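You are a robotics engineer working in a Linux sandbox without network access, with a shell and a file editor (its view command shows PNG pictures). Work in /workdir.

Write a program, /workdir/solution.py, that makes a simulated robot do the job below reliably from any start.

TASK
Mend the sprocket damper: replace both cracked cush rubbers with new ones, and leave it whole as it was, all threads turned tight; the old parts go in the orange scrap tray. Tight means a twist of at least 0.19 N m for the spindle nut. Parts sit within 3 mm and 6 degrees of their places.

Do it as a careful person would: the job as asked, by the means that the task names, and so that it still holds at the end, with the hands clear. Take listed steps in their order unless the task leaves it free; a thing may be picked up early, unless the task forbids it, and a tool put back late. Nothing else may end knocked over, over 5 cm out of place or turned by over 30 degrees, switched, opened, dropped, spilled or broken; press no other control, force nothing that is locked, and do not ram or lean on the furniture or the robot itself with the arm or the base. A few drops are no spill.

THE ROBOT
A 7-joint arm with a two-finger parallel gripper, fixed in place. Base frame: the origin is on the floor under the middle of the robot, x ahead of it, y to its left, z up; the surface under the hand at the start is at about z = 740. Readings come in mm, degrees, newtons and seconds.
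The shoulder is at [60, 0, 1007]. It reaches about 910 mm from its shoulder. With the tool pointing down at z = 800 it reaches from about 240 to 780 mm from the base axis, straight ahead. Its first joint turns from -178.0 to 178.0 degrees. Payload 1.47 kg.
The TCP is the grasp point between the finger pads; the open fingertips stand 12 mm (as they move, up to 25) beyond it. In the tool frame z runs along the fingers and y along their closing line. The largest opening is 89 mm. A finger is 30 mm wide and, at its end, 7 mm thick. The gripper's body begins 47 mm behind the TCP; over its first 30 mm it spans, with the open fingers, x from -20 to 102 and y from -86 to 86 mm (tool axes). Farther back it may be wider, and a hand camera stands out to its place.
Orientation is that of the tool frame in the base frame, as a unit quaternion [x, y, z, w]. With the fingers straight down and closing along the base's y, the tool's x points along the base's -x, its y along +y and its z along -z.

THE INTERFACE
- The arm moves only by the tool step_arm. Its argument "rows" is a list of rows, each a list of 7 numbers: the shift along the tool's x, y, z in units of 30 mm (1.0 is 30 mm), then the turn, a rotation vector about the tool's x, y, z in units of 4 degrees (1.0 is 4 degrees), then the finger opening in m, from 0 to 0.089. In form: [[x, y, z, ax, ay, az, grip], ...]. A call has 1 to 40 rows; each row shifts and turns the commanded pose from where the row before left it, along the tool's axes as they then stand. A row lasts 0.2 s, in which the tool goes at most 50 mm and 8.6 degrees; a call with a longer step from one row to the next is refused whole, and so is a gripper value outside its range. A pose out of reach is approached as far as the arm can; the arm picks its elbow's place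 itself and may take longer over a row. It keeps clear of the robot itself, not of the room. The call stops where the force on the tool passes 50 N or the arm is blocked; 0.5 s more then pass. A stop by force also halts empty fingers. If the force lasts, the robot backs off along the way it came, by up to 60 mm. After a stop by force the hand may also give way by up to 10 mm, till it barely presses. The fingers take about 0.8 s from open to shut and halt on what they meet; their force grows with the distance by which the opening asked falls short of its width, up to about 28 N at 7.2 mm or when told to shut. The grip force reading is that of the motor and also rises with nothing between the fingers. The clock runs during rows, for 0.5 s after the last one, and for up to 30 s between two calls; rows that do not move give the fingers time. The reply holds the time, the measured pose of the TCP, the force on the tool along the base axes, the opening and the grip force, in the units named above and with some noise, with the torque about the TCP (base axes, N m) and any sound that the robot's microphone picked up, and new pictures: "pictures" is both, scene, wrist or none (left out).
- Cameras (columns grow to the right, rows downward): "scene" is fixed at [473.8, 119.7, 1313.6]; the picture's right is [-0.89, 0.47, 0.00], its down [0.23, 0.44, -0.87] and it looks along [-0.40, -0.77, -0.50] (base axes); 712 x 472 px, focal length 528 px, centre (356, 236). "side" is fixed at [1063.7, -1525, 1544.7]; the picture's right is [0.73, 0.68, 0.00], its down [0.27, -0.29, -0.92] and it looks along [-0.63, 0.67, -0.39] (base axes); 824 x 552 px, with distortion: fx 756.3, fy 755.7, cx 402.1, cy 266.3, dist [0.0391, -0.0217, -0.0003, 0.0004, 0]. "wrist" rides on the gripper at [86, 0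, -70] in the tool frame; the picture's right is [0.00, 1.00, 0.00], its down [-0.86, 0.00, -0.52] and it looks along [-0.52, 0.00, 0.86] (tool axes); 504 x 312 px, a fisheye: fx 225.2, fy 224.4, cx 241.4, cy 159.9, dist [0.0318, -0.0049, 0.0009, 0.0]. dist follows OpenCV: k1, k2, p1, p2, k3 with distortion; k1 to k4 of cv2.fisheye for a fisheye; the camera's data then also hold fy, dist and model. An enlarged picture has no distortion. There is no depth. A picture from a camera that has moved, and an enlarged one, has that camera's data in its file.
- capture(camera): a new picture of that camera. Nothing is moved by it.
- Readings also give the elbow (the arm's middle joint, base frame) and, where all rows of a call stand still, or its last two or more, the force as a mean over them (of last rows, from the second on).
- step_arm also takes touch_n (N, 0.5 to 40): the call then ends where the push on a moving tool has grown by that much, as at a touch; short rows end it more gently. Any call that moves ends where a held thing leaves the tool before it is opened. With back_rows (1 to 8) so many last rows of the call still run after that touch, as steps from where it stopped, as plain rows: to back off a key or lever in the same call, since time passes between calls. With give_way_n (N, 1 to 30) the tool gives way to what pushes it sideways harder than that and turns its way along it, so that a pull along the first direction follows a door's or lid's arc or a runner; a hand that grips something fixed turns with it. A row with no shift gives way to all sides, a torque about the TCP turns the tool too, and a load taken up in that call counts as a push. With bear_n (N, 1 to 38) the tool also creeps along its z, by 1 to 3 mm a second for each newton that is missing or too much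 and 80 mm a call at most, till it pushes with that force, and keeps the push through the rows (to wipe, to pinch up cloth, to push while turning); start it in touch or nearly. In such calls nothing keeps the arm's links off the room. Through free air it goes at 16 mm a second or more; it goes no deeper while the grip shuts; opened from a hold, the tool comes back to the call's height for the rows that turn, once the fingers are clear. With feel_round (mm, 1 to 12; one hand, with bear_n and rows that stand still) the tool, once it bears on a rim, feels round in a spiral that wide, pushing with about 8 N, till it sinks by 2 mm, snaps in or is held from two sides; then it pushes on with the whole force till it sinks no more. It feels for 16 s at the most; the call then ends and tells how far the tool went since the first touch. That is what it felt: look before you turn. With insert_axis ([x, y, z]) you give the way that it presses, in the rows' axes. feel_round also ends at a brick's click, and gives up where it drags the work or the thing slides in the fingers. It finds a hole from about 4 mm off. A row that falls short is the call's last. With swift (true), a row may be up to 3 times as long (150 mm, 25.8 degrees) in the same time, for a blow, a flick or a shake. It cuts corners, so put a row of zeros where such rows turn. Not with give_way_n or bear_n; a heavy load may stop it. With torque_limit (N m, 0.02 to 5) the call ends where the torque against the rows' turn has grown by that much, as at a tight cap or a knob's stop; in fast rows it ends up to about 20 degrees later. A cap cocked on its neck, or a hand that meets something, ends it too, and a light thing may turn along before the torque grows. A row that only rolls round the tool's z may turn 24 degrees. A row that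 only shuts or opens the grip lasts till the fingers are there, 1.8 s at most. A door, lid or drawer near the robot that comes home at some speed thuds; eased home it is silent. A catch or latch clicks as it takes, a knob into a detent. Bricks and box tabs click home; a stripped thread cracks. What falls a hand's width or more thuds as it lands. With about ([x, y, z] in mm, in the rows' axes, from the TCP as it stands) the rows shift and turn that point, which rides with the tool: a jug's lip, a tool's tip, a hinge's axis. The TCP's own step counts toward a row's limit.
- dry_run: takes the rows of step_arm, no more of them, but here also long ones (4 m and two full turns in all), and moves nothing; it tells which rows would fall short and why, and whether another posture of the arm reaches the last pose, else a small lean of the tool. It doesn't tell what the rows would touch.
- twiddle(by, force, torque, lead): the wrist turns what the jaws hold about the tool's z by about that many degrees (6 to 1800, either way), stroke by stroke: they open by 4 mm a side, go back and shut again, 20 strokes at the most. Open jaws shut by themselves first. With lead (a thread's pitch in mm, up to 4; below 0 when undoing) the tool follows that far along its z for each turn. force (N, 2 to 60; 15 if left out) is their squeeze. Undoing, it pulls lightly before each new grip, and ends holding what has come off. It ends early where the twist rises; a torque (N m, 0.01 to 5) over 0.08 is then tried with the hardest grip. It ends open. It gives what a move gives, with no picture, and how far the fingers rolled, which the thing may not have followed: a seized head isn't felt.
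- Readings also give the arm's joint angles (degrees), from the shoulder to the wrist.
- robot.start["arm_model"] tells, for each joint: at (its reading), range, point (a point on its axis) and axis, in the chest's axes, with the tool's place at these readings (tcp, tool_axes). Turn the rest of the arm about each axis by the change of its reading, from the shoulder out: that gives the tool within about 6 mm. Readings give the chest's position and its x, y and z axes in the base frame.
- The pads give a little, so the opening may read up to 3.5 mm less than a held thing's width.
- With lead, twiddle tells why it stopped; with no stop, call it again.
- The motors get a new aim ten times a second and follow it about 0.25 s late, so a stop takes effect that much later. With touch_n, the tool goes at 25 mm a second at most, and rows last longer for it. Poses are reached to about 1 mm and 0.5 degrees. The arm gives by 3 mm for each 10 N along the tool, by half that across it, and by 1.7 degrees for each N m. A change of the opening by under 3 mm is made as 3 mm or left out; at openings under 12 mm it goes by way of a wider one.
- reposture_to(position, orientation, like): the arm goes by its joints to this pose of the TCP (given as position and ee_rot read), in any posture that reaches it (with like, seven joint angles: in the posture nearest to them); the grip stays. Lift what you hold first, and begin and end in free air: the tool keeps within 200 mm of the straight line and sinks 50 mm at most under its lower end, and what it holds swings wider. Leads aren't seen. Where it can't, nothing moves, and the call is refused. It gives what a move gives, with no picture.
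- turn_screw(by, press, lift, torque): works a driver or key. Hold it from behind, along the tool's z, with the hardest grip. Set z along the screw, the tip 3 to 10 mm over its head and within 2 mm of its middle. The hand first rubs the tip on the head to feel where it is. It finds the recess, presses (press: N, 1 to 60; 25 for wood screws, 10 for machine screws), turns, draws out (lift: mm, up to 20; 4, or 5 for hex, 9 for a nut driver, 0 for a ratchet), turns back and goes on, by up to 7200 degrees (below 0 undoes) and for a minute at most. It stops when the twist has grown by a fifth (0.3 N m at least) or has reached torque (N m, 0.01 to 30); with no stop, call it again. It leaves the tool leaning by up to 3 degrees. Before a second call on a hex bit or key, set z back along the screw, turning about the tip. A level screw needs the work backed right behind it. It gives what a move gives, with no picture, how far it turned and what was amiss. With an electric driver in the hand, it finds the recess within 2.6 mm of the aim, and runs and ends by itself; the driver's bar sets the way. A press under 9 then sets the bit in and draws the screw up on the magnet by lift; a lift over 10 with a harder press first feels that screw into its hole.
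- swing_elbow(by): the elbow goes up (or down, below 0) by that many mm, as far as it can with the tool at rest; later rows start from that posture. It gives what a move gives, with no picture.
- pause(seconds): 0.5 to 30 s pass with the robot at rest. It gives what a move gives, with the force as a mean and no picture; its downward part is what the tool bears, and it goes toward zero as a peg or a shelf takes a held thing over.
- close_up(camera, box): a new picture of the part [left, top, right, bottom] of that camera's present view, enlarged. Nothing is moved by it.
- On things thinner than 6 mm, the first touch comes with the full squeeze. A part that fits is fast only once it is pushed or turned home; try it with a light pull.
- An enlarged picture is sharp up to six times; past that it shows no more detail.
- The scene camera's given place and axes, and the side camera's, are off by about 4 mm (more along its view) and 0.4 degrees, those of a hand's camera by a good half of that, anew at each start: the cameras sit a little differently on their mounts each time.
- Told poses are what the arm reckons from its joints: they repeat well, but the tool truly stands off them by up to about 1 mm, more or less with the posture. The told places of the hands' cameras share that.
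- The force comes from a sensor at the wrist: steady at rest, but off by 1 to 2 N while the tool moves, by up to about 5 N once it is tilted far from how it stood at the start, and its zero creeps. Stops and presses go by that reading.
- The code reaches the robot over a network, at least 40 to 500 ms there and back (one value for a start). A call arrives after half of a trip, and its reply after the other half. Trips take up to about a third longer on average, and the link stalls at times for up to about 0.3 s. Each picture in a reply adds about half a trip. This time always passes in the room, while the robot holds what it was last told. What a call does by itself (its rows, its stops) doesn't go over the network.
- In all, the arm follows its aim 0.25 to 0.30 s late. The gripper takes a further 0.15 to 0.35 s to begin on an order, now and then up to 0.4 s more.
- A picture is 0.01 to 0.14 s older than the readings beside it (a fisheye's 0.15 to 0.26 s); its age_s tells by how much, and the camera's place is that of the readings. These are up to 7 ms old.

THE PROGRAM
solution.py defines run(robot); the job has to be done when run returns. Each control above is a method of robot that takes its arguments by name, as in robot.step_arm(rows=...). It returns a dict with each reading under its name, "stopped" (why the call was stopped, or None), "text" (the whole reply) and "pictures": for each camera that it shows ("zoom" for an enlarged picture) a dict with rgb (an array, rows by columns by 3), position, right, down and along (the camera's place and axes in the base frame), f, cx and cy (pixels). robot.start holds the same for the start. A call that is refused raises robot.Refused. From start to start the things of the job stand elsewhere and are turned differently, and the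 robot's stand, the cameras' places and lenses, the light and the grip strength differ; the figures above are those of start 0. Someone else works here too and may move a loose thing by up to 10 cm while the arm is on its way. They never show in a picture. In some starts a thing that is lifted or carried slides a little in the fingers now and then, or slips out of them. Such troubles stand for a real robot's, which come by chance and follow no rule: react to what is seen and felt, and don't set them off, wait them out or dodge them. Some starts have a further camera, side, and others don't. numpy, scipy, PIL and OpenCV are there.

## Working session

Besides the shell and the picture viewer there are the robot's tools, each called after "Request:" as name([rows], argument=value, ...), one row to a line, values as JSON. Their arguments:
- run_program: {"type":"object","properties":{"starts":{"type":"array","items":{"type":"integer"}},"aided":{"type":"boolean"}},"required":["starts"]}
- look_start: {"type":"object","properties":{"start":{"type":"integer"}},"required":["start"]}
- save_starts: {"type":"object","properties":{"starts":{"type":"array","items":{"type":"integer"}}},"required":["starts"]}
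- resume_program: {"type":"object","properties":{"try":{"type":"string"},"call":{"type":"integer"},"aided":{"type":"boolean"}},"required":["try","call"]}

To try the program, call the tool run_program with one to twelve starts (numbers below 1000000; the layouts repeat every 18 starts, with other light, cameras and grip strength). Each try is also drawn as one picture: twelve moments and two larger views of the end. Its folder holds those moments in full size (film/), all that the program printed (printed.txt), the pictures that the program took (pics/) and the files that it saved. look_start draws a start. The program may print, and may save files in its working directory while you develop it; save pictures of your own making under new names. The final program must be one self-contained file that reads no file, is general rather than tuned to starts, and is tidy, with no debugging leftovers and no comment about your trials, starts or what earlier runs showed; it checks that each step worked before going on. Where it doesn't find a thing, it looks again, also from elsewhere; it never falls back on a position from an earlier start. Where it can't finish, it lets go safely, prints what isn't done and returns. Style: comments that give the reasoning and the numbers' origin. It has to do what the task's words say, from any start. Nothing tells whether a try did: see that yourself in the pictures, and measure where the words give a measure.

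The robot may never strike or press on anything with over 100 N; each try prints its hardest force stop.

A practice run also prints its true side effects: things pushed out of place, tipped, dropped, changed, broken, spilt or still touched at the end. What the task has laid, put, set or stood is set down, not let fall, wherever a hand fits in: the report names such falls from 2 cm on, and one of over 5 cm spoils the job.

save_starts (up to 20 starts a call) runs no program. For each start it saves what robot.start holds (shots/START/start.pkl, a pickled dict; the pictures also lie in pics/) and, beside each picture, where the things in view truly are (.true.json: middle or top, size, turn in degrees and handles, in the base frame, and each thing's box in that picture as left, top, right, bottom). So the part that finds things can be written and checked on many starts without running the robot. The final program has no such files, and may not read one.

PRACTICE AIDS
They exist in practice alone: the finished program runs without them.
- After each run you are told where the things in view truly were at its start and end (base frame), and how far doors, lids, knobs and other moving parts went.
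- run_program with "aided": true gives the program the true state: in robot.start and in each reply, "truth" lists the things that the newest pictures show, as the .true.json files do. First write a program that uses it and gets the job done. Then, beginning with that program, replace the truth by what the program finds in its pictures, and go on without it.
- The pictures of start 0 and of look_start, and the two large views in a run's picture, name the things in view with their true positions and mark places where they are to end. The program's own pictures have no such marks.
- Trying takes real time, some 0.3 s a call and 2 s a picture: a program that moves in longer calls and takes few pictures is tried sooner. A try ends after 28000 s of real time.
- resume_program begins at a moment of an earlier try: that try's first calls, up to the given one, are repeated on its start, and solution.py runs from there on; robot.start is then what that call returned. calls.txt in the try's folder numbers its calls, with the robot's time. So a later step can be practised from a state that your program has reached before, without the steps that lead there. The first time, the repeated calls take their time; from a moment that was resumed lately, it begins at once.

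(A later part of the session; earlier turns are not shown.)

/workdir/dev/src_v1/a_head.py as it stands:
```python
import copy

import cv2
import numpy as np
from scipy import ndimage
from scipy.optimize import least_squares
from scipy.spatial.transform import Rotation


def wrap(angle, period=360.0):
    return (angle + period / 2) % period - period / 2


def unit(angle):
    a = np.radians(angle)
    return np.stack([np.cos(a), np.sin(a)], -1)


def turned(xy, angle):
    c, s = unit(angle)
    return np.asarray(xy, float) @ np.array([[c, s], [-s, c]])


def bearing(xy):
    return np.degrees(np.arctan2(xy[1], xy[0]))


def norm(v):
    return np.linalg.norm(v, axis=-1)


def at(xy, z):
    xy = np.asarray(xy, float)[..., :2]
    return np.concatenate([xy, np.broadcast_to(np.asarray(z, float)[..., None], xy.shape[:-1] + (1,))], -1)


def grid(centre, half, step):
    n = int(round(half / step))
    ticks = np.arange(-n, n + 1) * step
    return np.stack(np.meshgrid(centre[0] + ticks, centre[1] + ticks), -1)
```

```bash
cd /workdir; grep -E '^!!|DROP|FOUND|WAY|> (salvage|slide)|HEAD.*room [-01] |HEAD.*room -|none' runs/035_start7/log.txt | cut -c1-150 | head -64
```

```text
  HEAD 320 room -7 [535.6 440.  741.5]
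  HEAD 320 room -2 [535.6 440.  749.5]
  HEAD 320 room 1 [535.6 440.  757.5]
  DROP nut behind [535.5 440.  782. ]
!! nut: DROP
  FOUND nut score 0.88 loose [537.8 438.7 747.5] tilt 1 ('true', [537.0, 439.0, 747.0], 0, 'err', array([ 0.8, -0.3,  0.5]))
  HEAD 339 room -19 [537.8 438.7 740.5]
> salvage nut #58 t299
> slide nut #58 t299
  salvage WAY OUT [537.8 438.7] -> [535.2 429.1]
  FOUND nut score 0.90 loose [536.2 432.2 747.2] tilt 0 ('true', [535.0, 432.0, 747.0], 0, 'err', array([1.2, 0.2, 0.2]))
  HEAD 159 room -18 [536.2 432.2 740.5]
> salvage nut #83 t362
!! nut: the fingers did not come down beside it
  FOUND nut score 0.90 loose [536.2 432.3 747.2] tilt 0 ('true', [535.0, 432.0, 747.0], 0, 'err', array([1.2, 0.3, 0.2]))
  HEAD 339 room -18 [536.2 432.3 740.5]
> salvage nut #106 t415
> slide nut #106 t415
  salvage WAY OUT [536.2 432.3] -> [536.2 422.3]
  FOUND nut score 0.90 loose [535.7 423.5 746.8] tilt 0 ('true', [535.0, 424.0, 747.0], 0, 'err', array([ 0.7, -0.5, -0.2]))
  HEAD 459 room -16 [535.7 423.5 740.5]
> salvage nut #133 t475
!! nut: something is in the way
  FOUND nut score 0.91 loose [535.6 423.8 747.1] tilt 0 ('true', [535.0, 424.0, 747.0], 0, 'err', array([ 0.6, -0.2,  0.1]))
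  HEAD 159 room -17 [535.6 423.8 740.5]
> salvage nut #154 t525
> slide nut #154 t525
  salvage WAY OUT [535.6 423.8] -> [535.6 413.8]
  FOUND nut score 0.92 loose [534.1 414.  746.8] tilt 0 ('true', [533.0, 414.0, 747.0], 0, 'err', array([ 1.1, -0. , -0.2]))
  HEAD 279 room -11 [534.1 414.  740.5]
> salvage nut #179 t582
!! nut: the fingers did not come down beside it
  FOUND nut score 0.91 loose [534.  414.1 747.3] tilt 1 ('true', [533.0, 414.0, 747.0], 0, 'err', array([1. , 0.1, 0.3]))
  HEAD 459 room -11 [534.  414.1 740.5]
> salvage nut #204 t637
> slide nut #204 t637
  salvage WAY OUT [534.  414.1] -> [534.  384.1]
  FOUND nut score 0.89 loose [532.4 388.  746.7] tilt 0 ('true', [532.0, 388.0, 747.0], 0, 'err', array([ 0.4, -0. , -0.3]))
  HEAD 457 room -5 [532.4 388.  740.5]
> salvage nut #230 t703
  DROP washer far [362.6 679.9 743.5]
!! washer: DROP
  FOUND washer score 0.97 loose [363.2 680.6 741.3] tilt 0 ('true', [362.0, 680.0, 742.0], 0, 'err', array([ 1.2,  0.6, -0.7]))
> salvage washer #277 t820
  HEAD 345 room 0 [499.6 276.  741.5]
  HEAD 345 room 0 [499.6 276.  749.5]
  HEAD 5 room 1 [499.6 276.  757.5]
  HEAD 5 room 1 [499.6 276.  765.5]
  DROP spacer corner [500.  275.5 775.7]
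!! spacer: DROP
  FOUND spacer score 0.93 astray [500.4 275.5 751.1] tilt 1 ('true', [500.0, 276.0, 752.0], 0, 'err', array([ 0.4, -0.5, -0.9]))
> salvage spacer #325 t933
!! spacer: the fingers did not come down beside it
  FOUND spacer score 0.92 astray [500.2 275.6 751.4] tilt 1 ('true', [500.0, 276.0, 752.0], 0, 'err', array([ 0.2, -0.4, -0.6]))
> salvage spacer #349 t984
> slide spacer #349 t984
  salvage WAY OUT [500.2 275.6] -> [442.2 291.1]
  FOUND spacer score 0.82 astray [480.4 280.8 756.3] tilt 89 ('true', [480.0, 281.0, 756.0], 90, 'err', array([ 0.4, -0.2,  0.3]))
> salvage spacer #376 t1047
  FOUND ON SEAT carrier True [435.6 480.  814.5  -0.7] seat [435.6 480.  814.5  -0. ] score 0.72
!! spacer: the fingers shut to 0.0 mm
  FOUND spacer score 0.82 loose [286.3 232.1 747.1] tilt 1 ('true', [286.0, 232.0, 748.0], 0, 'err', array([ 0.3,  0.1, -0.9]))
  DROP washer wall [511.  336.3 742.5]
!! washer: DROP
```

```bash
cd /workdir && grep -E '^!!|DROP|FOUND|WAY|> (salvage|slide)|HEAD.*room [-01] |HEAD.*room -|none' runs/035_start12/log.txt | cut -c1-140 | head -90
```

```text
  HEAD 265 room -8 [ 443.8 -425.4  742. ]
  HEAD 265 room -3 [ 443.8 -425.4  750. ]
  HEAD 85 room -2 [ 443.8 -425.4  758. ]
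  HEAD 260 room 1 [ 443.8 -425.4  766. ]
  DROP nut behind [ 443.  -425.5  787.6]
!! nut: DROP
  FOUND nut score 0.87 loose [ 451.7 -428.5  747.5] tilt 1 ('true', [451.0, -427.0, 747.0], 0, 'err', array([ 0.7, -1.5,  0.5]))
  HEAD 253 room -12 [ 451.7 -428.5  741. ]
> salvage nut #62 t314
> slide nut #62 t314
  salvage WAY OUT [ 451.7 -428.5] -> [ 494.1 -470.9]
  FOUND nut score 0.90 loose [ 495.4 -471.1  747.5] tilt 0 ('true', [495.0, -470.0, 747.0], 0, 'err', array([ 0.4, -1.1,  0.5]))
  HEAD 373 room -3 [ 495.4 -471.1  741. ]
> salvage nut #89 t386
!! nut: it slipped out of the fingers
  FOUND nut score 0.86 loose [ 613.6 -277.1  747.4] tilt 0 ('true', [613.0, -276.0, 747.0], 0, 'err', array([ 0.6, -1.1,  0.4]))
> salvage nut #119 t467
!! washer: it slipped out of the fingers
  FOUND washer score 0.65 astray [ 515.6 -379.3  847.7] tilt 1 ('true', [515.0, -378.0, 847.0], 180, 'err', array([ 0.6, -1.3,  0.7]))
> salvage washer #162 t562
  HEAD 50 room 1 [ 299.8 -169.4  742. ]
  HEAD 50 room 1 [ 299.8 -169.4  750. ]
  HEAD 50 room 1 [ 299.8 -169.4  758. ]
  HEAD 50 room 1 [ 299.8 -169.4  766. ]
  DROP spacer corner [ 300.1 -169.2  777.3]
!! spacer: DROP
  FOUND spacer score 0.92 astray [ 300.1 -169.5  751.6] tilt 1 None
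> salvage spacer #210 t677
!! spacer: the fingers did not come down beside it
  FOUND spacer score 0.92 astray [ 300.  -169.6  751.7] tilt 0 None
> salvage spacer #235 t737
> slide spacer #235 t737
  salvage WAY OUT [ 300.  -169.6] -> [ 350.  -169.6]
  FOUND spacer score 0.93 astray [ 308.1 -171.1  751.4] tilt 1 None
> salvage spacer #262 t806
!! spacer: something is in the way
  FOUND spacer score 0.93 astray [ 308.1 -171.   751.4] tilt 1 None
> salvage spacer #283 t861
!! spacer: it slipped out of the fingers
  FOUND spacer score 0.93 astray [ 315.6 -177.2  751.5] tilt 0 None
> salvage spacer #311 t925
!! spacer: the fingers did not come down beside it
  FOUND spacer score 0.93 astray [ 315.6 -177.2  751.4] tilt 0 None
> salvage spacer #336 t982
> slide spacer #336 t982
  salvage WAY OUT [ 315.6 -177.2] -> [ 355.6 -177.2]
  FOUND spacer score 0.84 astray [ 336.  -181.6  756.5] tilt 89 None
> salvage spacer #361 t1041
!! new rubber: the fingers shut to 0.0 mm
  FOUND new rubber score 0.82 loose [374.2 -90.3 754. ] tilt 2 None
  FOUND ON SEAT carrier True [ 491.8 -329.4  815.     8.6] seat [ 491.8 -329.4  815.     9. ] score 0.73
  HEAD 315 room -2 [ 351.8 -321.4  742. ]
!! washer: it slipped out of the fingers
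  FOUND washer score 0.97 loose [ 353.9 -321.2  742.1] tilt 0 ('true', [353.0, -320.0, 742.0], 180, 'err', array([ 0.9, -1.2,  0.1]))
  HEAD 315 room -1 [ 353.9 -321.2  741. ]
> salvage washer #618 t1607
!! washer: the fingers did not come down beside it
  FOUND washer score 0.97 loose [ 353.7 -321.2  742.1] tilt 0 ('true', [353.0, -320.0, 742.0], 180, 'err', array([ 0.7, -1.2,  0.1]))
  HEAD 185 room -1 [ 353.7 -321.2  741. ]
> salvage washer #643 t1669
> slide washer #643 t1669
  salvage WAY OUT [ 353.7 -321.2] -> [ 410.3 -264.6]
  FOUND washer score 0.89 loose [ 404.5 -270.6  742. ] tilt 0 ('true', [404.0, -269.0, 742.0], 180, 'err', array([ 0.5, -1.6, -0. ]))
  HEAD 170 room -7 [ 404.5 -270.6  741. ]
> salvage washer #670 t1743
!! washer: the fingers did not come down beside it
  FOUND washer score 0.89 loose [ 404.5 -270.5  741.8] tilt 1 ('true', [404.0, -269.0, 742.0], 180, 'err', array([ 0.5, -1.5, -0.2]))
  HEAD 125 room -4 [ 404.5 -270.5  741. ]
> salvage washer #696 t1809
> slide washer #696 t1809
  salvage WAY OUT [ 404.5 -270.5] -> [ 404.5 -260.5]
  FOUND washer score 0.93 loose [ 407.  -261.4  741.8] tilt 1 None
  HEAD 120 room -2 [ 407.  -261.4  741. ]
> salvage washer #724 t1880
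!! washer: the fingers did not come down beside it
  FOUND washer score 0.91 loose [ 406.9 -261.4  741.9] tilt 0 None
  HEAD 120 room -2 [ 406.9 -261.4  741. ]
> salvage washer #750 t1943
> slide washer #750 t1943
  salvage WAY OUT [ 406.9 -261.4] -> [ 398.2 -266.4]
  FOUND washer score 0.92 loose [ 399.1 -267.1  741.6] tilt 1 ('true', [398.0, -266.0, 742.0], 180, 'err', array([ 1.1, -1.1, -0.4]))
  HEAD 120 room -2 [ 399.1 -267.1  741. ]
> salvage washer #778 t2009
!! washer: the fingers shut to 0.0 mm
  FOUND washer score 0.92 loose [ 401.8 -263.9  742. ] tilt 1 ('true', [401.0, -263.0, 742.0], 180, 'err', array([ 0.8, -0.9,  0. ]))
  HEAD 120 room -2 [ 401.8 -263.9  741. ]
> salvage washer #804 t2076
> slide washer #804 t2076
  salvage WAY OUT [ 401.8 -263.9] -> [ 408.9 -256.8]
  FOUND washer score 0.91 loose [ 408.6 -258.   741.7] tilt 1 ('true', [408.0, -257.0, 742.0], 180, 'err', array([ 0.6, -1. , -0.3]))
```

```bash
cd /workdir && ls && ls src dev && wc -l src/*.py && cat src/a_head.py src/d_arm.py
```

```text
__pycache__
dev
pics
runs
shots
solution.py
src
start0
tab.py
dev:
base.py
build.sh
cam.py
drop.py
e1.py
e10.py
e11.py
e12.py
e13.py
e2.py
e3.py
e4.py
e5.py
e6.py
e7.py
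e8.py
e9.py
flip.py
g1.py
g2.py
g3.py
g4.py
g5.py
g6.py
g7.py
g8.py
h1.py
h2.py
h3.py
h4.py
hard.py
lib.py
maps.py
meas.py
mont.py
pr.sh
show.sh
spy.py
src_v1
src_v2
sub.py
survey.py

src:
a_head.py
b_vision.py
c_models.py
d_arm.py
e_eye.py
f_bench.py
g_hand.py
h_scout.py
i_job.py
   82 src/a_head.py
  262 src/b_vision.py
  158 src/c_models.py
  231 src/d_arm.py
   67 src/e_eye.py
  154 src/f_bench.py
   79 src/g_hand.py
  200 src/h_scout.py
  369 src/i_job.py
 1602 total
"""Mend the sprocket damper.

The nut, the washer, the spacer and the sprocket carrier come off the spindle and are parked on free
bench. The two cracked cush rubbers go into the scrap tray, the new ones are pressed into their cups,
and the stack goes back in reverse order, the nut being turned until the wrist feels the twist.

Parts are found by laying models of their edges over pictures from the hand's camera. Every grip is
checked by the finger gap, every placing by eye, and every fit by feeling the part's height. A part
that slips or is moved is searched for, in whatever attitude it has come to rest, and taken up again.

Units are mm, degrees and newtons, in the base frame. A pose is (x, y, z, yaw), z being the underside.
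"""
import copy
from contextlib import suppress
from dataclasses import dataclass
from itertools import product

import cv2
import numpy as np
from scipy import ndimage
from scipy.spatial.transform import Rotation

UP = np.array([0.0, 0.0, 1.0])
LEVEL = np.zeros(3)


class Trouble(Exception):
    """A step went wrong, but can be tried again."""


class GiveUp(Exception):
    """The job cannot be finished."""


# ------------------------------------------------------------------------------------------------
# Geometry

def wrap(angle, period=360.0):
    return (angle + period / 2) % period - period / 2


def unit(angle):
    a = np.radians(angle)
    return np.stack([np.cos(a), np.sin(a)], -1)


def turned(xy, angle):
    c, s = unit(angle)
    return np.asarray(xy, float) @ np.array([[c, s], [-s, c]])


def spun(vector):
    return Rotation.from_rotvec(vector, degrees=True).as_matrix()


def norm(v):
    return np.linalg.norm(v, axis=-1)


def at(xy, z):
    """The points xy, put at the height z."""
    xy = np.asarray(xy, float)[..., :2]
    return np.concatenate([xy, np.broadcast_to(np.asarray(z, float)[..., None], xy.shape[:-1] + (1,))], -1)


def grid(centre, half, step):
    n = int(round(half / step))
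    ticks = np.arange(-n, n + 1) * step
    return np.stack(np.meshgrid(centre[0] + ticks, centre[1] + ticks), -1)


def yaw_and_lean(rotation):
    """Split a rotation into a turn about the vertical and, after it, a lean (a level rotation vector)."""
    _, _, z, w = Rotation.from_matrix(rotation).as_quat()
    yaw = wrap(2 * np.degrees(np.arctan2(z, w)))
    return yaw, Rotation.from_matrix(rotation @ spun(-yaw * UP)).as_rotvec(degrees=True)


def off_oblong(xy, pose, length, width):
    """Distance from the outline of an oblong, below zero inside it."""
    q = abs(turned(xy - pose[:2], -pose[3])) - [length / 2, width / 2]
    return norm(np.maximum(q, 0)) + np.minimum(q.max(-1), 0)


# ------------------------------------------------------------------------------------------------
# The arm. The tool's attitude is a heading (where its x axis, the camera's side, points) and a lean.

SHOULDER = np.array([60.0, 0.0, 1007.0])
# From the arm's model: the wrist lies 250 mm behind the TCP. Its distance from the shoulder and the
# last joint's roll are kept somewhat inside their limits.
WRIST_LENGTH = 250
FOLD, STRETCH = 200, 705
ROLL_LIMIT = 165
GIVE = 0.7  # mm by which the TCP stays behind its aim for each newton that it pushes down
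DOWNWARD = np.diag([1.0, -1.0, -1.0])


def finger_reach(gap):
    """How far the fingertips stand beyond the TCP; they swing forward as they shut (measured by touch)."""
    return np.interp(gap, [0, 12, 24, 30, 36, 45, 56, 70, 89],
                     [24.1, 24.9, 24.9, 24.8, 24.5, 23.3, 21.8, 18.6, 12.2])


def hand_points(gap):
    """Points on the outside of the hand in tool axes: fingers, their links, body, camera and wrist."""
    g, tips = gap / 2, finger_reach(gap)
    side = [(x, g + out, z) for x in (-15, 0, 15) for out, z in ((0, tips), (7, tips), (14, 12), (21, -12))]
    side += [(0, g + 35, -27), (0, g + 47, -42)]
    side += [(x, y, -47) for x in (-28, 0, 28) for y in range(0, 53, 13)]
    side += [(x, 13, -62) for x in (72, 89, 106)] + [(50, 0, -95), (-58, 20, -78)]
    side += [(*radius * unit(a), z) for radius, z in ((50, -150), (65, -WRIST_LENGTH)) for a in range(0, 181, 45)]
    return np.vstack([side, np.array(side) * [1, -1, 1]])


def attitude(heading, lean=LEVEL):
    return spun(lean) @ spun(heading * UP) @ DOWNWARD


def heading_and_lean(rotation):
    return yaw_and_lean(rotation @ DOWNWARD)


def azimuth(position):
    x, y = position[:2] - SHOULDER[:2]
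    return np.degrees(np.arctan2(y, x))


def stretch(position, lean):
    return norm(position + WRIST_LENGTH * spun(lean) @ UP - SHOULDER)


def reaching_lean(position, lean=LEVEL):
    """The lean, with as much outward lean added as it takes to reach a far place."""
    outward = at(unit(azimuth(position) - 90), 0)
    for extra in range(36):
        if stretch(position, lean + extra * outward) <= STRETCH:
            return lean + extra * outward
    raise Trouble('the place is out of reach')


class Arm:
    """Moves to poses in the base frame. Rows count from the commanded pose, which is tracked as the aim."""

    def __init__(self, robot):
        self.robot = robot
        self.opening = min(robot.start['finger_gap'], 89)
        self.holding = False
        self.read(robot.start)
        self.take_over_pose()

    def read(self, reply):
        self.position = np.array(reply['position'], float)
        self.rotation = Rotation.from_quat(reply['ee_rot']).as_matrix()
        self.heading, _ = heading_and_lean(self.rotation)
        self.force = np.array(reply['ft_force'], float)
        self.gap = reply['finger_gap']
        self.joints = reply['joint angles']
        self.roll = self.joints[6]
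        self.elbow = reply['elbow']
        self.stopped = reply['stopped'] or ''

    def take_over_pose(self, share=1.0):
        """Bring the tracked aim to the measured pose; a small share follows drift but not noise."""
        if share == 1.0:
            self.aim, self.aim_rotation = self.position, self.rotation
        else:
            self.aim = self.aim + share * (self.position - self.aim)
            miss = Rotation.from_matrix(self.rotation @ self.aim_rotation.T).as_rotvec(degrees=True)
            self.aim_rotation = spun(share * miss) @ self.aim_rotation

    def roll_at(self, position, heading):
        """The last joint's angle there: it makes up for the first joint's turn, and turns the tool."""
        return wrap(self.roll + wrap(azimuth(position) - azimuth(self.position)) - (heading - self.heading))

    def turn_to(self, position, heading):
        """The turn to that heading, the way round that doesn't cross the last joint's stop."""
        return self.roll + wrap(azimuth(position) - azimuth(self.position)) - self.roll_at(position, heading)

    def reaches(self, position, heading, lean):
        """A sideways lean takes up some of the last joint's range, at most about its own size."""
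        sideways = abs(lean[:2] @ unit(azimuth(position)))
        return (abs(self.roll_at(position, heading)) <= ROLL_LIMIT - sideways
                and FOLD <= stretch(position, lean) <= STRETCH + 2)

    def send(self, rows, **options):
        rows = [[*map(float, row), self.opening / 1000] for row in rows]
        self.read(self.robot.step_arm(rows=rows, **options))
        if self.holding and (self.gap < 10 or 'left the tool' in self.stopped):
            self.holding = False
            self.take_over_pose()
            raise Trouble('it slipped out of the fingers')

    def rows_to(self, position, heading, lean, step):
        """A straight line in rows of at most step mm and 8 degrees."""
        first_heading, first_lean = heading_and_lean(self.aim_rotation)
        turn = wrap(heading - first_heading)
        turn += 360 * np.round((self.turn_to(position, heading) - turn) / 360)
        count = int(max(norm(position - self.aim) / step, (abs(turn) + norm(lean - first_lean)) / 8)) + 1
        rows, before = [], self.aim_rotation
        for k in range(1, count + 1):
            after = attitude(first_heading + turn * k / count, first_lean + (lean - first_lean) * k / count)
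            rows.append([*(before.T @ (position - self.aim) / count / 30),
                         *(Rotation.from_matrix(before.T @ after).as_rotvec(degrees=True) / 4)])
            before = after
        return rows

    def move(self, position, heading=None, lean=LEVEL, step=30, touch=None, rest=0):
        """Go there, then rest for so many rows. With touch (N), stop at a contact and return True."""
        position = np.array(position, float)
        if heading is None:
            heading = heading_and_lean(self.aim_rotation)[0]
        lean = reaching_lean(position, lean)
        rows = self.rows_to(position, heading, lean, step) + [np.zeros(6)] * rest
        for k in range(0, len(rows), 40):
            self.send(rows[k:k + 40], **({'touch_n': touch} if touch else {}))
            if self.stopped:
                break
        if touch and 'as much as was asked' in self.stopped:
            way = (position - self.aim) / norm(position - self.aim)
            self.aim = self.aim + way * ((self.position - self.aim) @ way)
            return True
        self.aim, self.aim_rotation = position, attitude(heading, lean)
        # A row that falls short ends the call without a stop, so the arrival has to be checked.
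        miss = norm(self.position - position)
        if self.stopped or miss > 12 or abs(wrap(self.heading - heading)) > 4:
            self.take_over_pose()
            raise Trouble(self.stopped or 'the arm fell short of its aim')
        if not touch:
            self.take_over_pose(1.0 if miss > 1.5 else 0.4)
        return False

    def cross(self, position, heading, lean):
        """A move through free air. A lean can make the elbow sag toward the work, so it is put up again."""
        self.move(position, heading, lean, step=25)
        if self.elbow[2] < SHOULDER[2] + 80:
            self.read(self.robot.swing_elbow(by=150))

    def straighten(self, z):
        """The arm keeps its elbow to the side once it is there, and the first joint then runs into its stop.
        The change of posture swings the tool about, so it is made at the safe height z."""
        way = azimuth(self.position)
        if abs(self.joints[0] - way) < 45:
            return
        roll = np.clip(wrap(way - self.heading), -120, 120)
        self.rise(z)
        self.move(self.aim, way - roll)
        self.read(self.robot.reposture_to(position=self.position.tolist(),
                                          orientation=Rotation.from_matrix(self.rotation).as_quat().tolist(),
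                                          like=np.array([way, 0, 0, self.joints[3], 0, 85, roll]).tolist()))
        self.take_over_pose()

    def settle(self, position, heading, lean, step=10):
        """Move, and correct until the place is reached to better than the arm's usual millimetre."""
        for _ in range(3):
            self.move(position, heading, lean, step, rest=1)
            if norm((self.position - position)[:2]) < 0.6 and abs(self.position[2] - position[2]) < 1:
                break

    def rise(self, z, step=20, touch=None):
        lean = heading_and_lean(self.aim_rotation)[1]
        if self.position[2] < z - 1 and self.move(at(self.aim, z), lean=lean, step=step, touch=touch):
            raise Trouble('the hand is caught under something')

    def jaws(self, opening):
        self.opening = opening
        self.holding = self.holding and opening == 0
        self.send([np.zeros(6)])

    def feel_height(self, xy, expected, margin):
        """The height at which the fingertips meet something; -inf if they don't, to margin below expected."""
        reach = finger_reach(self.opening)
        self.move(at(xy, expected + reach + margin), step=5, touch=3)
        if not self.move(at(xy, expected + reach - margin), step=1.5, touch=2):
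            return -np.inf
        return self.position[2] - reach

    def feel_in(self, push, spiral):
        """Bear down and feel round until the held part sinks in."""
        self.send([np.zeros(6)] * 10, bear_n=push, feel_round=spiral)
        self.take_over_pose()
        self.aim = self.aim - GIVE * max(self.force[2], 0) * UP

    def wipe(self, shift, push):
        """From a touch, move along the level while bearing down."""
        self.send(self.rows_to(self.aim + at(shift, 0), *heading_and_lean(self.aim_rotation), 3), bear_n=push)
        self.take_over_pose()

    def press(self, force):
        """From a touch, push down with that force and come back. The steps are a little less than the
        missing force calls for, and yield sideways, so that the push is straight and never overshoots."""
        start = self.aim
        for _ in range(10):
            missing = force - self.force[2]
            if missing < 2:
                break
            target = self.aim + [*(0.25 * self.force[:2]), -min(6, 0.8 * GIVE * missing)]
            self.send(self.rows_to(target, *heading_and_lean(self.aim_rotation), 3))
            self.aim = target
            if self.stopped:
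                self.take_over_pose()
                break
        self.move(start + 4 * UP, step=6)

    def twiddle(self, turn, torque, calls):
        """Turn a nut (on, if turn is over 0) by up to calls times turn, until something stops it."""
        self.holding = False
        for _ in range(calls):
            self.read(self.robot.twiddle(by=turn, lead=PITCH if turn > 0 else -PITCH, torque=torque))
            self.take_over_pose()
            self.holding = 'still held' in self.stopped
            self.opening = 0 if self.holding else self.gap
            if self.stopped:
                break
```

```bash
cd /workdir && cat src/f_bench.py src/g_hand.py
```

```text
# ------------------------------------------------------------------------------------------------
# A map of the bench: where it is bare, what stands on it, and where there is room

class Bench:
    CELL = 4

    def __init__(self, views, plate, hub):
        self.plate, self.hub, self.z = plate, hub, plate[2]
        self.tray, self.parts, self.uneven = None, [], []
        self.xy = grid(hub, 480, self.CELL)
        plans = [view.sample(at(self.xy, self.z)) for view in views]
        # The bench's colour is the one that prevails just outside the plate's corners.
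        near = (norm(self.xy - hub) > 125) & (norm(self.xy - hub) < 170)
        tints = np.vstack([tint(rgb)[near & seen] for rgb, seen in plans])
        self.tint = np.median(tints, 0)
        for _ in range(4):
            self.tint = np.median(tints[norm(tints - self.tint) < 0.1], 0)
        self.bare = np.any([self.is_bare(cv2.blur(rgb, (3, 3))) & seen for rgb, seen in plans], 0)
        self.outline()

    def is_bare(self, rgb):
        return norm(tint(rgb) - self.tint) < 0.085

    def others(self, part):
        return [p for p in self.parts if p is not part and p.place not in ('hand', 'lost')]

    def outline(self):
        """Find the usable top round the damper: what is bare, or lies under a known thing.
        The leaflet stands behind the plate, on the side where that top ends first."""
        top = self.bare | (off_oblong(self.xy, self.plate, PLATE_SIDE, PLATE_SIDE) < 8)
        if self.tray is not None:
            top |= off_oblong(self.xy, self.tray, *TRAY_SIZE) < 9
        for part in self.others(None):
            top |= norm(self.xy - part.pose[:2]) < part.kind.radius + 8
        labels, _ = ndimage.label(ndimage.binary_closing(ndimage.binary_opening(top), iterations=2))
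        top = labels == labels[len(top) // 2, len(top) // 2]
        self.back = min(unit(self.plate[3] + 90.0 * np.arange(4)),
                        key=lambda way: top[norm(self.xy - self.hub - 200 * way) < 80].mean())
        before = top | ((self.xy - self.hub) @ self.back < 90)
        distance = ndimage.distance_transform_edt
        self.inside, self.before_leaflet = (self.CELL * (distance(a) - distance(~a)) for a in (top, before))

    def lookup(self, table, xy):
        cells = (xy - self.xy[0, 0]) / self.CELL
        return ndimage.map_coordinates(table, cells[:, ::-1].T, order=1, mode='nearest')

    def off_leaflet(self, points):
        """Distance of points from the leaflet. Taken down along its slope, they can be looked up in the map."""
        height = points[:, 2] - self.z
        feet = points[:, :2] - np.outer(np.minimum(height, LEAFLET_TOP) * LEAFLET_DEPTH / LEAFLET_TOP, self.back)
        return np.maximum(0.8 * self.lookup(self.before_leaflet, feet) + 4, height - LEAFLET_TOP)

    def clearance(self, points, part, floor=-np.inf):
        """Distance of points from the known things other than part, below zero inside one.
        Things that don't rise above floor are left out."""
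        xy, z = points[:, :2], points[:, 2]
        solids = [(off_oblong(xy, self.plate, PLATE_SIDE, PLATE_SIDE), self.z + PLATE_TOP),
                  (norm(xy - self.hub) - HUB_RADIUS, self.z + HUB_TOP),
                  (norm(xy - self.hub) - SPINDLE_RADIUS, self.z + SPINDLE_TOP),
                  (abs(off_oblong(xy, self.tray, *TRAY_SIZE)) - 2, self.z + TRAY_TOP)]
        for other in self.others(part):
            kind, beside, foot = other.kind, norm(xy - other.pose[:2]), other.pose[2]
            solids.append((beside - min(kind.radius, BOSS_RADIUS), foot + kind.height))
            if kind is CARRIER:
                solids.append((beside - kind.radius, foot + DISC_TOP))
        return np.min([np.where((beside > 0) & (z > top), np.hypot(beside, z - top), np.maximum(beside, z - top))
                       for beside, top in solids if top > floor] + [np.full(len(z), 99)], 0)

    def room(self, position, rotation, gap, part, floor=-np.inf):
        """The least clearance of the hand from everything but part."""
        points = position + hand_points(gap) @ rotation.T
        return min(self.off_leaflet(points).min(), self.clearance(points, part, floor).min())

    def floors(self, part):
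        """(middle, radius, height) of each raised level on which a fallen part can come to rest."""
        floors = [(self.hub, 110, self.z + PLATE_TOP), (self.tray[:2], 70, self.z + TRAY_FLOOR),
                  (self.hub, HUB_RADIUS, self.z + HUB_TOP), (self.hub, 10, self.z + THREAD_START)]
        for other in self.others(part):
            floors.append((other.pose[:2], BOSS_RADIUS, other.pose[2] + other.kind.height))
            if other.kind is CARRIER:
                floors.append((other.pose[:2], CARRIER.radius, other.pose[2] + DISC_TOP))
            elif other.kind is RUBBER and other.seat is not None and part.kind is CARRIER:
                floors.append((self.hub, 30, other.pose[2] + RUBBER.height))
        return floors

    def fits(self, part, middle, rotation):
        """Whether a part could lie there; what is seen inside a known thing is an edge of that thing."""
        points = middle + 0.8 * part.kind.solid.points @ rotation.T
        return np.percentile(self.clearance(points, part), 25) > -2.5

    def place(self, part, middle, rotation):
        """Enter a part that has been found. The small ones look the same upside down."""
        yaw, lean = yaw_and_lean(rotation if rotation[2, 2] > 0 else rotation @ DOWNWARD)
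        part.seen_at([*(middle - part.kind.height / 2 * UP), yaw], lean)
        if off_oblong(middle[:2], self.tray, *TRAY_SIZE) < -8 and middle[2] < self.z + TRAY_TOP:
            part.place = 'tray' if part.worn else 'astray'
        elif part.seat is not None and norm((part.pose - part.seat)[:3]) < 4 and norm(lean) < 8:
            part.place, part.lean, part.pose[:3] = 'hub', LEVEL, part.seat[:3]
        elif abs(part.pose[2] - self.z) < 3 and norm(lean) < 6:
            part.place, part.lean, part.pose[2] = 'loose', LEVEL, self.z
        else:
            part.place = 'astray'

    def scrap_place(self, part):
        """A place in the tray with room for the fingers, from its walls and from what lies there."""
        spots = self.tray[:2] + turned(list(product((-32, -26, 26, 32), range(-20, 21, 10))), self.tray[3])
        taken = [p.pose[:2] for p in self.others(part) if p.place == 'tray'] + self.uneven
        return max(spots, key=lambda spot: min([norm(spot - xy) for xy in taken] + [52])
                   - 0.3 * norm(spot - self.tray[:2]) - 0.3 * max(norm(spot - SHOULDER[:2]) - STRETCH, 0))

    def parking(self, part):
        """A free place for a part, with room for the open fingers, near the hub and within easy reach."""
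        xy = self.xy
        taken = [(p.pose[:2], p.kind.radius + 15 * (p.kind is CARRIER))
                 for p in self.others(part) if p.place in ('bench', 'loose')]
        # The carrier needs the widest place, so that is kept free while the small parts are parked.
        taken += [(self.parking(p), CARRIER.radius + 15) for p in self.others(part)
                  if p.kind is CARRIER and p.place == 'hub']
        beside = np.min([off_oblong(xy, self.tray, *TRAY_SIZE), norm(xy - self.hub) - HUB_RADIUS]
                        + [norm(xy - spot) - radius for spot, radius in taken], 0)
        plate = off_oblong(xy, self.plate, PLATE_SIDE, PLATE_SIDE)
        far = norm(xy - SHOULDER[:2])
        if part.kind is CARRIER:
            # It stands on its pins, so its disc may overhang the low plate and the bench's edge.
            slack = np.min([beside - 82, plate - 55, self.inside - 55, self.before_leaflet - 65], 0)
            score = np.minimum(slack, 30) - 0.2 * np.maximum(far - 660, 0)
        else:
            slack = np.min([beside - 30, plate - 25, self.inside - 28], 0)
            score = (np.minimum(slack, 20) + 0.15 * np.minimum(self.inside, 90) - 0.15 * np.maximum(far - 600, 0)
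                     + 0.2 * np.minimum(self.before_leaflet, 130))
        score += 3 * np.minimum(slack, 0) - 0.03 * norm(xy - self.hub)
        score -= sum(40 * (norm(xy - spot) < 35) for spot in self.uneven)
        score[(slack < -4) | (far > STRETCH - 10) | (norm(xy) < 300)] = -np.inf
        if score.max() == -np.inf:
            raise GiveUp(f'there is no free place for the {part.name}')
        return xy[np.unravel_index(score.argmax(), score.shape)]

    def way_out(self, part, floor):
        """The best place to which a part can be slid in a straight line: open, and within easy reach."""
        spots = part.pose[:2] + np.multiply.outer(np.arange(0, 81, 10), unit(np.arange(0, 360, 15))).reshape(-1, 2)
        free = np.minimum(self.clearance(at(spots, floor + 1), part, floor + 2), self.lookup(self.inside, spots))
        least = np.minimum.accumulate(free.reshape(9, -1)).ravel()
        score = (np.minimum(free, 50) + 0.3 * np.minimum(self.lookup(self.before_leaflet, spots), 100)
                 - np.maximum(norm(spots - SHOULDER[:2]) - 680, 0) - 0.05 * norm(spots - spots[0]))
        score[(least < min(free[0], part.kind.radius) - 3) | (norm(spots - spots[0]) == 0)] = -np.inf
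        return spots[score.argmax()]

    def stands(self, near):
        """Places to search from, in rings round near, as far as they lie over the bench and within reach."""
        spots = near + np.vstack([(0, 0), 130 * unit(np.arange(0, 360, 60)), 260 * unit(np.arange(15, 360, 30))])
        return spots[(self.lookup(self.inside, spots) > -30) & (norm(spots) > 290)
                     & (norm(spots - SHOULDER[:2]) < STRETCH + 50)]


# ------------------------------------------------------------------------------------------------
# The hand, moved by the foot of the part that it holds or is about to take

TRAVEL = SPINDLE_TOP + 21  # the foot's height over the bench on the way from place to place
ALOFT = 370                # the TCP's height at which even a held carrier clears the leaflet by 45 mm
MOST_LEAN = 32             # the camera still clears the bench by 20 mm at this lean


class Hand(Arm):
    """offset is the foot in tool axes, tilt the lean (seen from the heading) at which the part stands
    upright, and twist the part's yaw over the heading."""

    def __init__(self, robot):
        super().__init__(robot)
        self.bench_z = 740.0  # the task's figure, until the true height has been felt
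        self.twist = 0.0
        self.plan_grip(NUT)

    def plan_grip(self, kind):
        self.offset, self.tilt = (finger_reach(kind.width) + kind.tips) * UP, LEVEL

    @property
    def foot(self):
        return self.position + self.rotation @ self.offset

    def tool_pose(self, point, heading):
        """The (position, heading, lean) of the tool that puts the foot on point."""
        lean = attitude(heading) @ self.tilt
        for _ in range(2):
            lean = reaching_lean(point - attitude(heading, lean) @ self.offset, lean)
        return point - attitude(heading, lean) @ self.offset, heading, lean

    def foot_to(self, point, heading=None, **options):
        if heading is None:
            heading = heading_and_lean(self.aim_rotation)[0]
        return self.move(*self.tool_pose(point, heading), **options)

    def lift(self, by, step):
        self.rise(self.position[2] + by, step)

    def clear(self, step=20, touch=None):
        self.rise(self.position[2] + self.bench_z + TRAVEL - self.foot[2], step, touch)

    def travel(self, point, heading):
        if norm((point - self.foot)[:2]) > 12 or abs(self.turn_to(point, heading)) > 12:
            self.clear()
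            self.cross(*self.tool_pose(at(point, max(point[2], self.bench_z + TRAVEL)), heading))
        self.foot_to(point, heading, step=20, rest=1)

    def close_on(self, part):
        """Grip, and note how the part lies in the fingers. The gap may be wider by a nut's corners."""
        kind = part.kind
        self.jaws(0)
        gap = self.gap
        if not -3.5 < gap - kind.width < 4.5:
            # Fingers that have met may be resting on the part, and would drag it along by opening.
            if gap > 3:
                self.jaws(kind.opening)
            raise Trouble(f'the fingers shut to {gap} mm')
        self.holding, part.place = True, 'hand'
        rotation = self.aim_rotation.T @ part.rotation
        swing = np.cross(rotation[:, 2] * np.sign(rotation[2, 2]), UP)
        angle = np.degrees(np.arcsin(min(norm(swing), 1)))
        self.tilt = swing / max(norm(swing), 1e-9) * min(angle, MOST_LEAN)
        depth = kind.solid.depth(DOWNWARD @ spun(self.tilt) @ rotation)
        self.offset = self.rotation.T @ (part.middle - self.position) + depth * spun(-self.tilt) @ UP
        self.twist = part.pose[3] - self.heading

    def reckon(self, part):
        part.pose, part.lean = np.array([*self.foot, self.heading + self.twist]), LEVEL

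    def let_go(self, part, place):
        self.reckon(part)
        part.place = place
        self.jaws(part.kind.opening)
        self.lift(part.kind.height - part.kind.tips + 8, step=6)
        self.plan_grip(part.kind)
```

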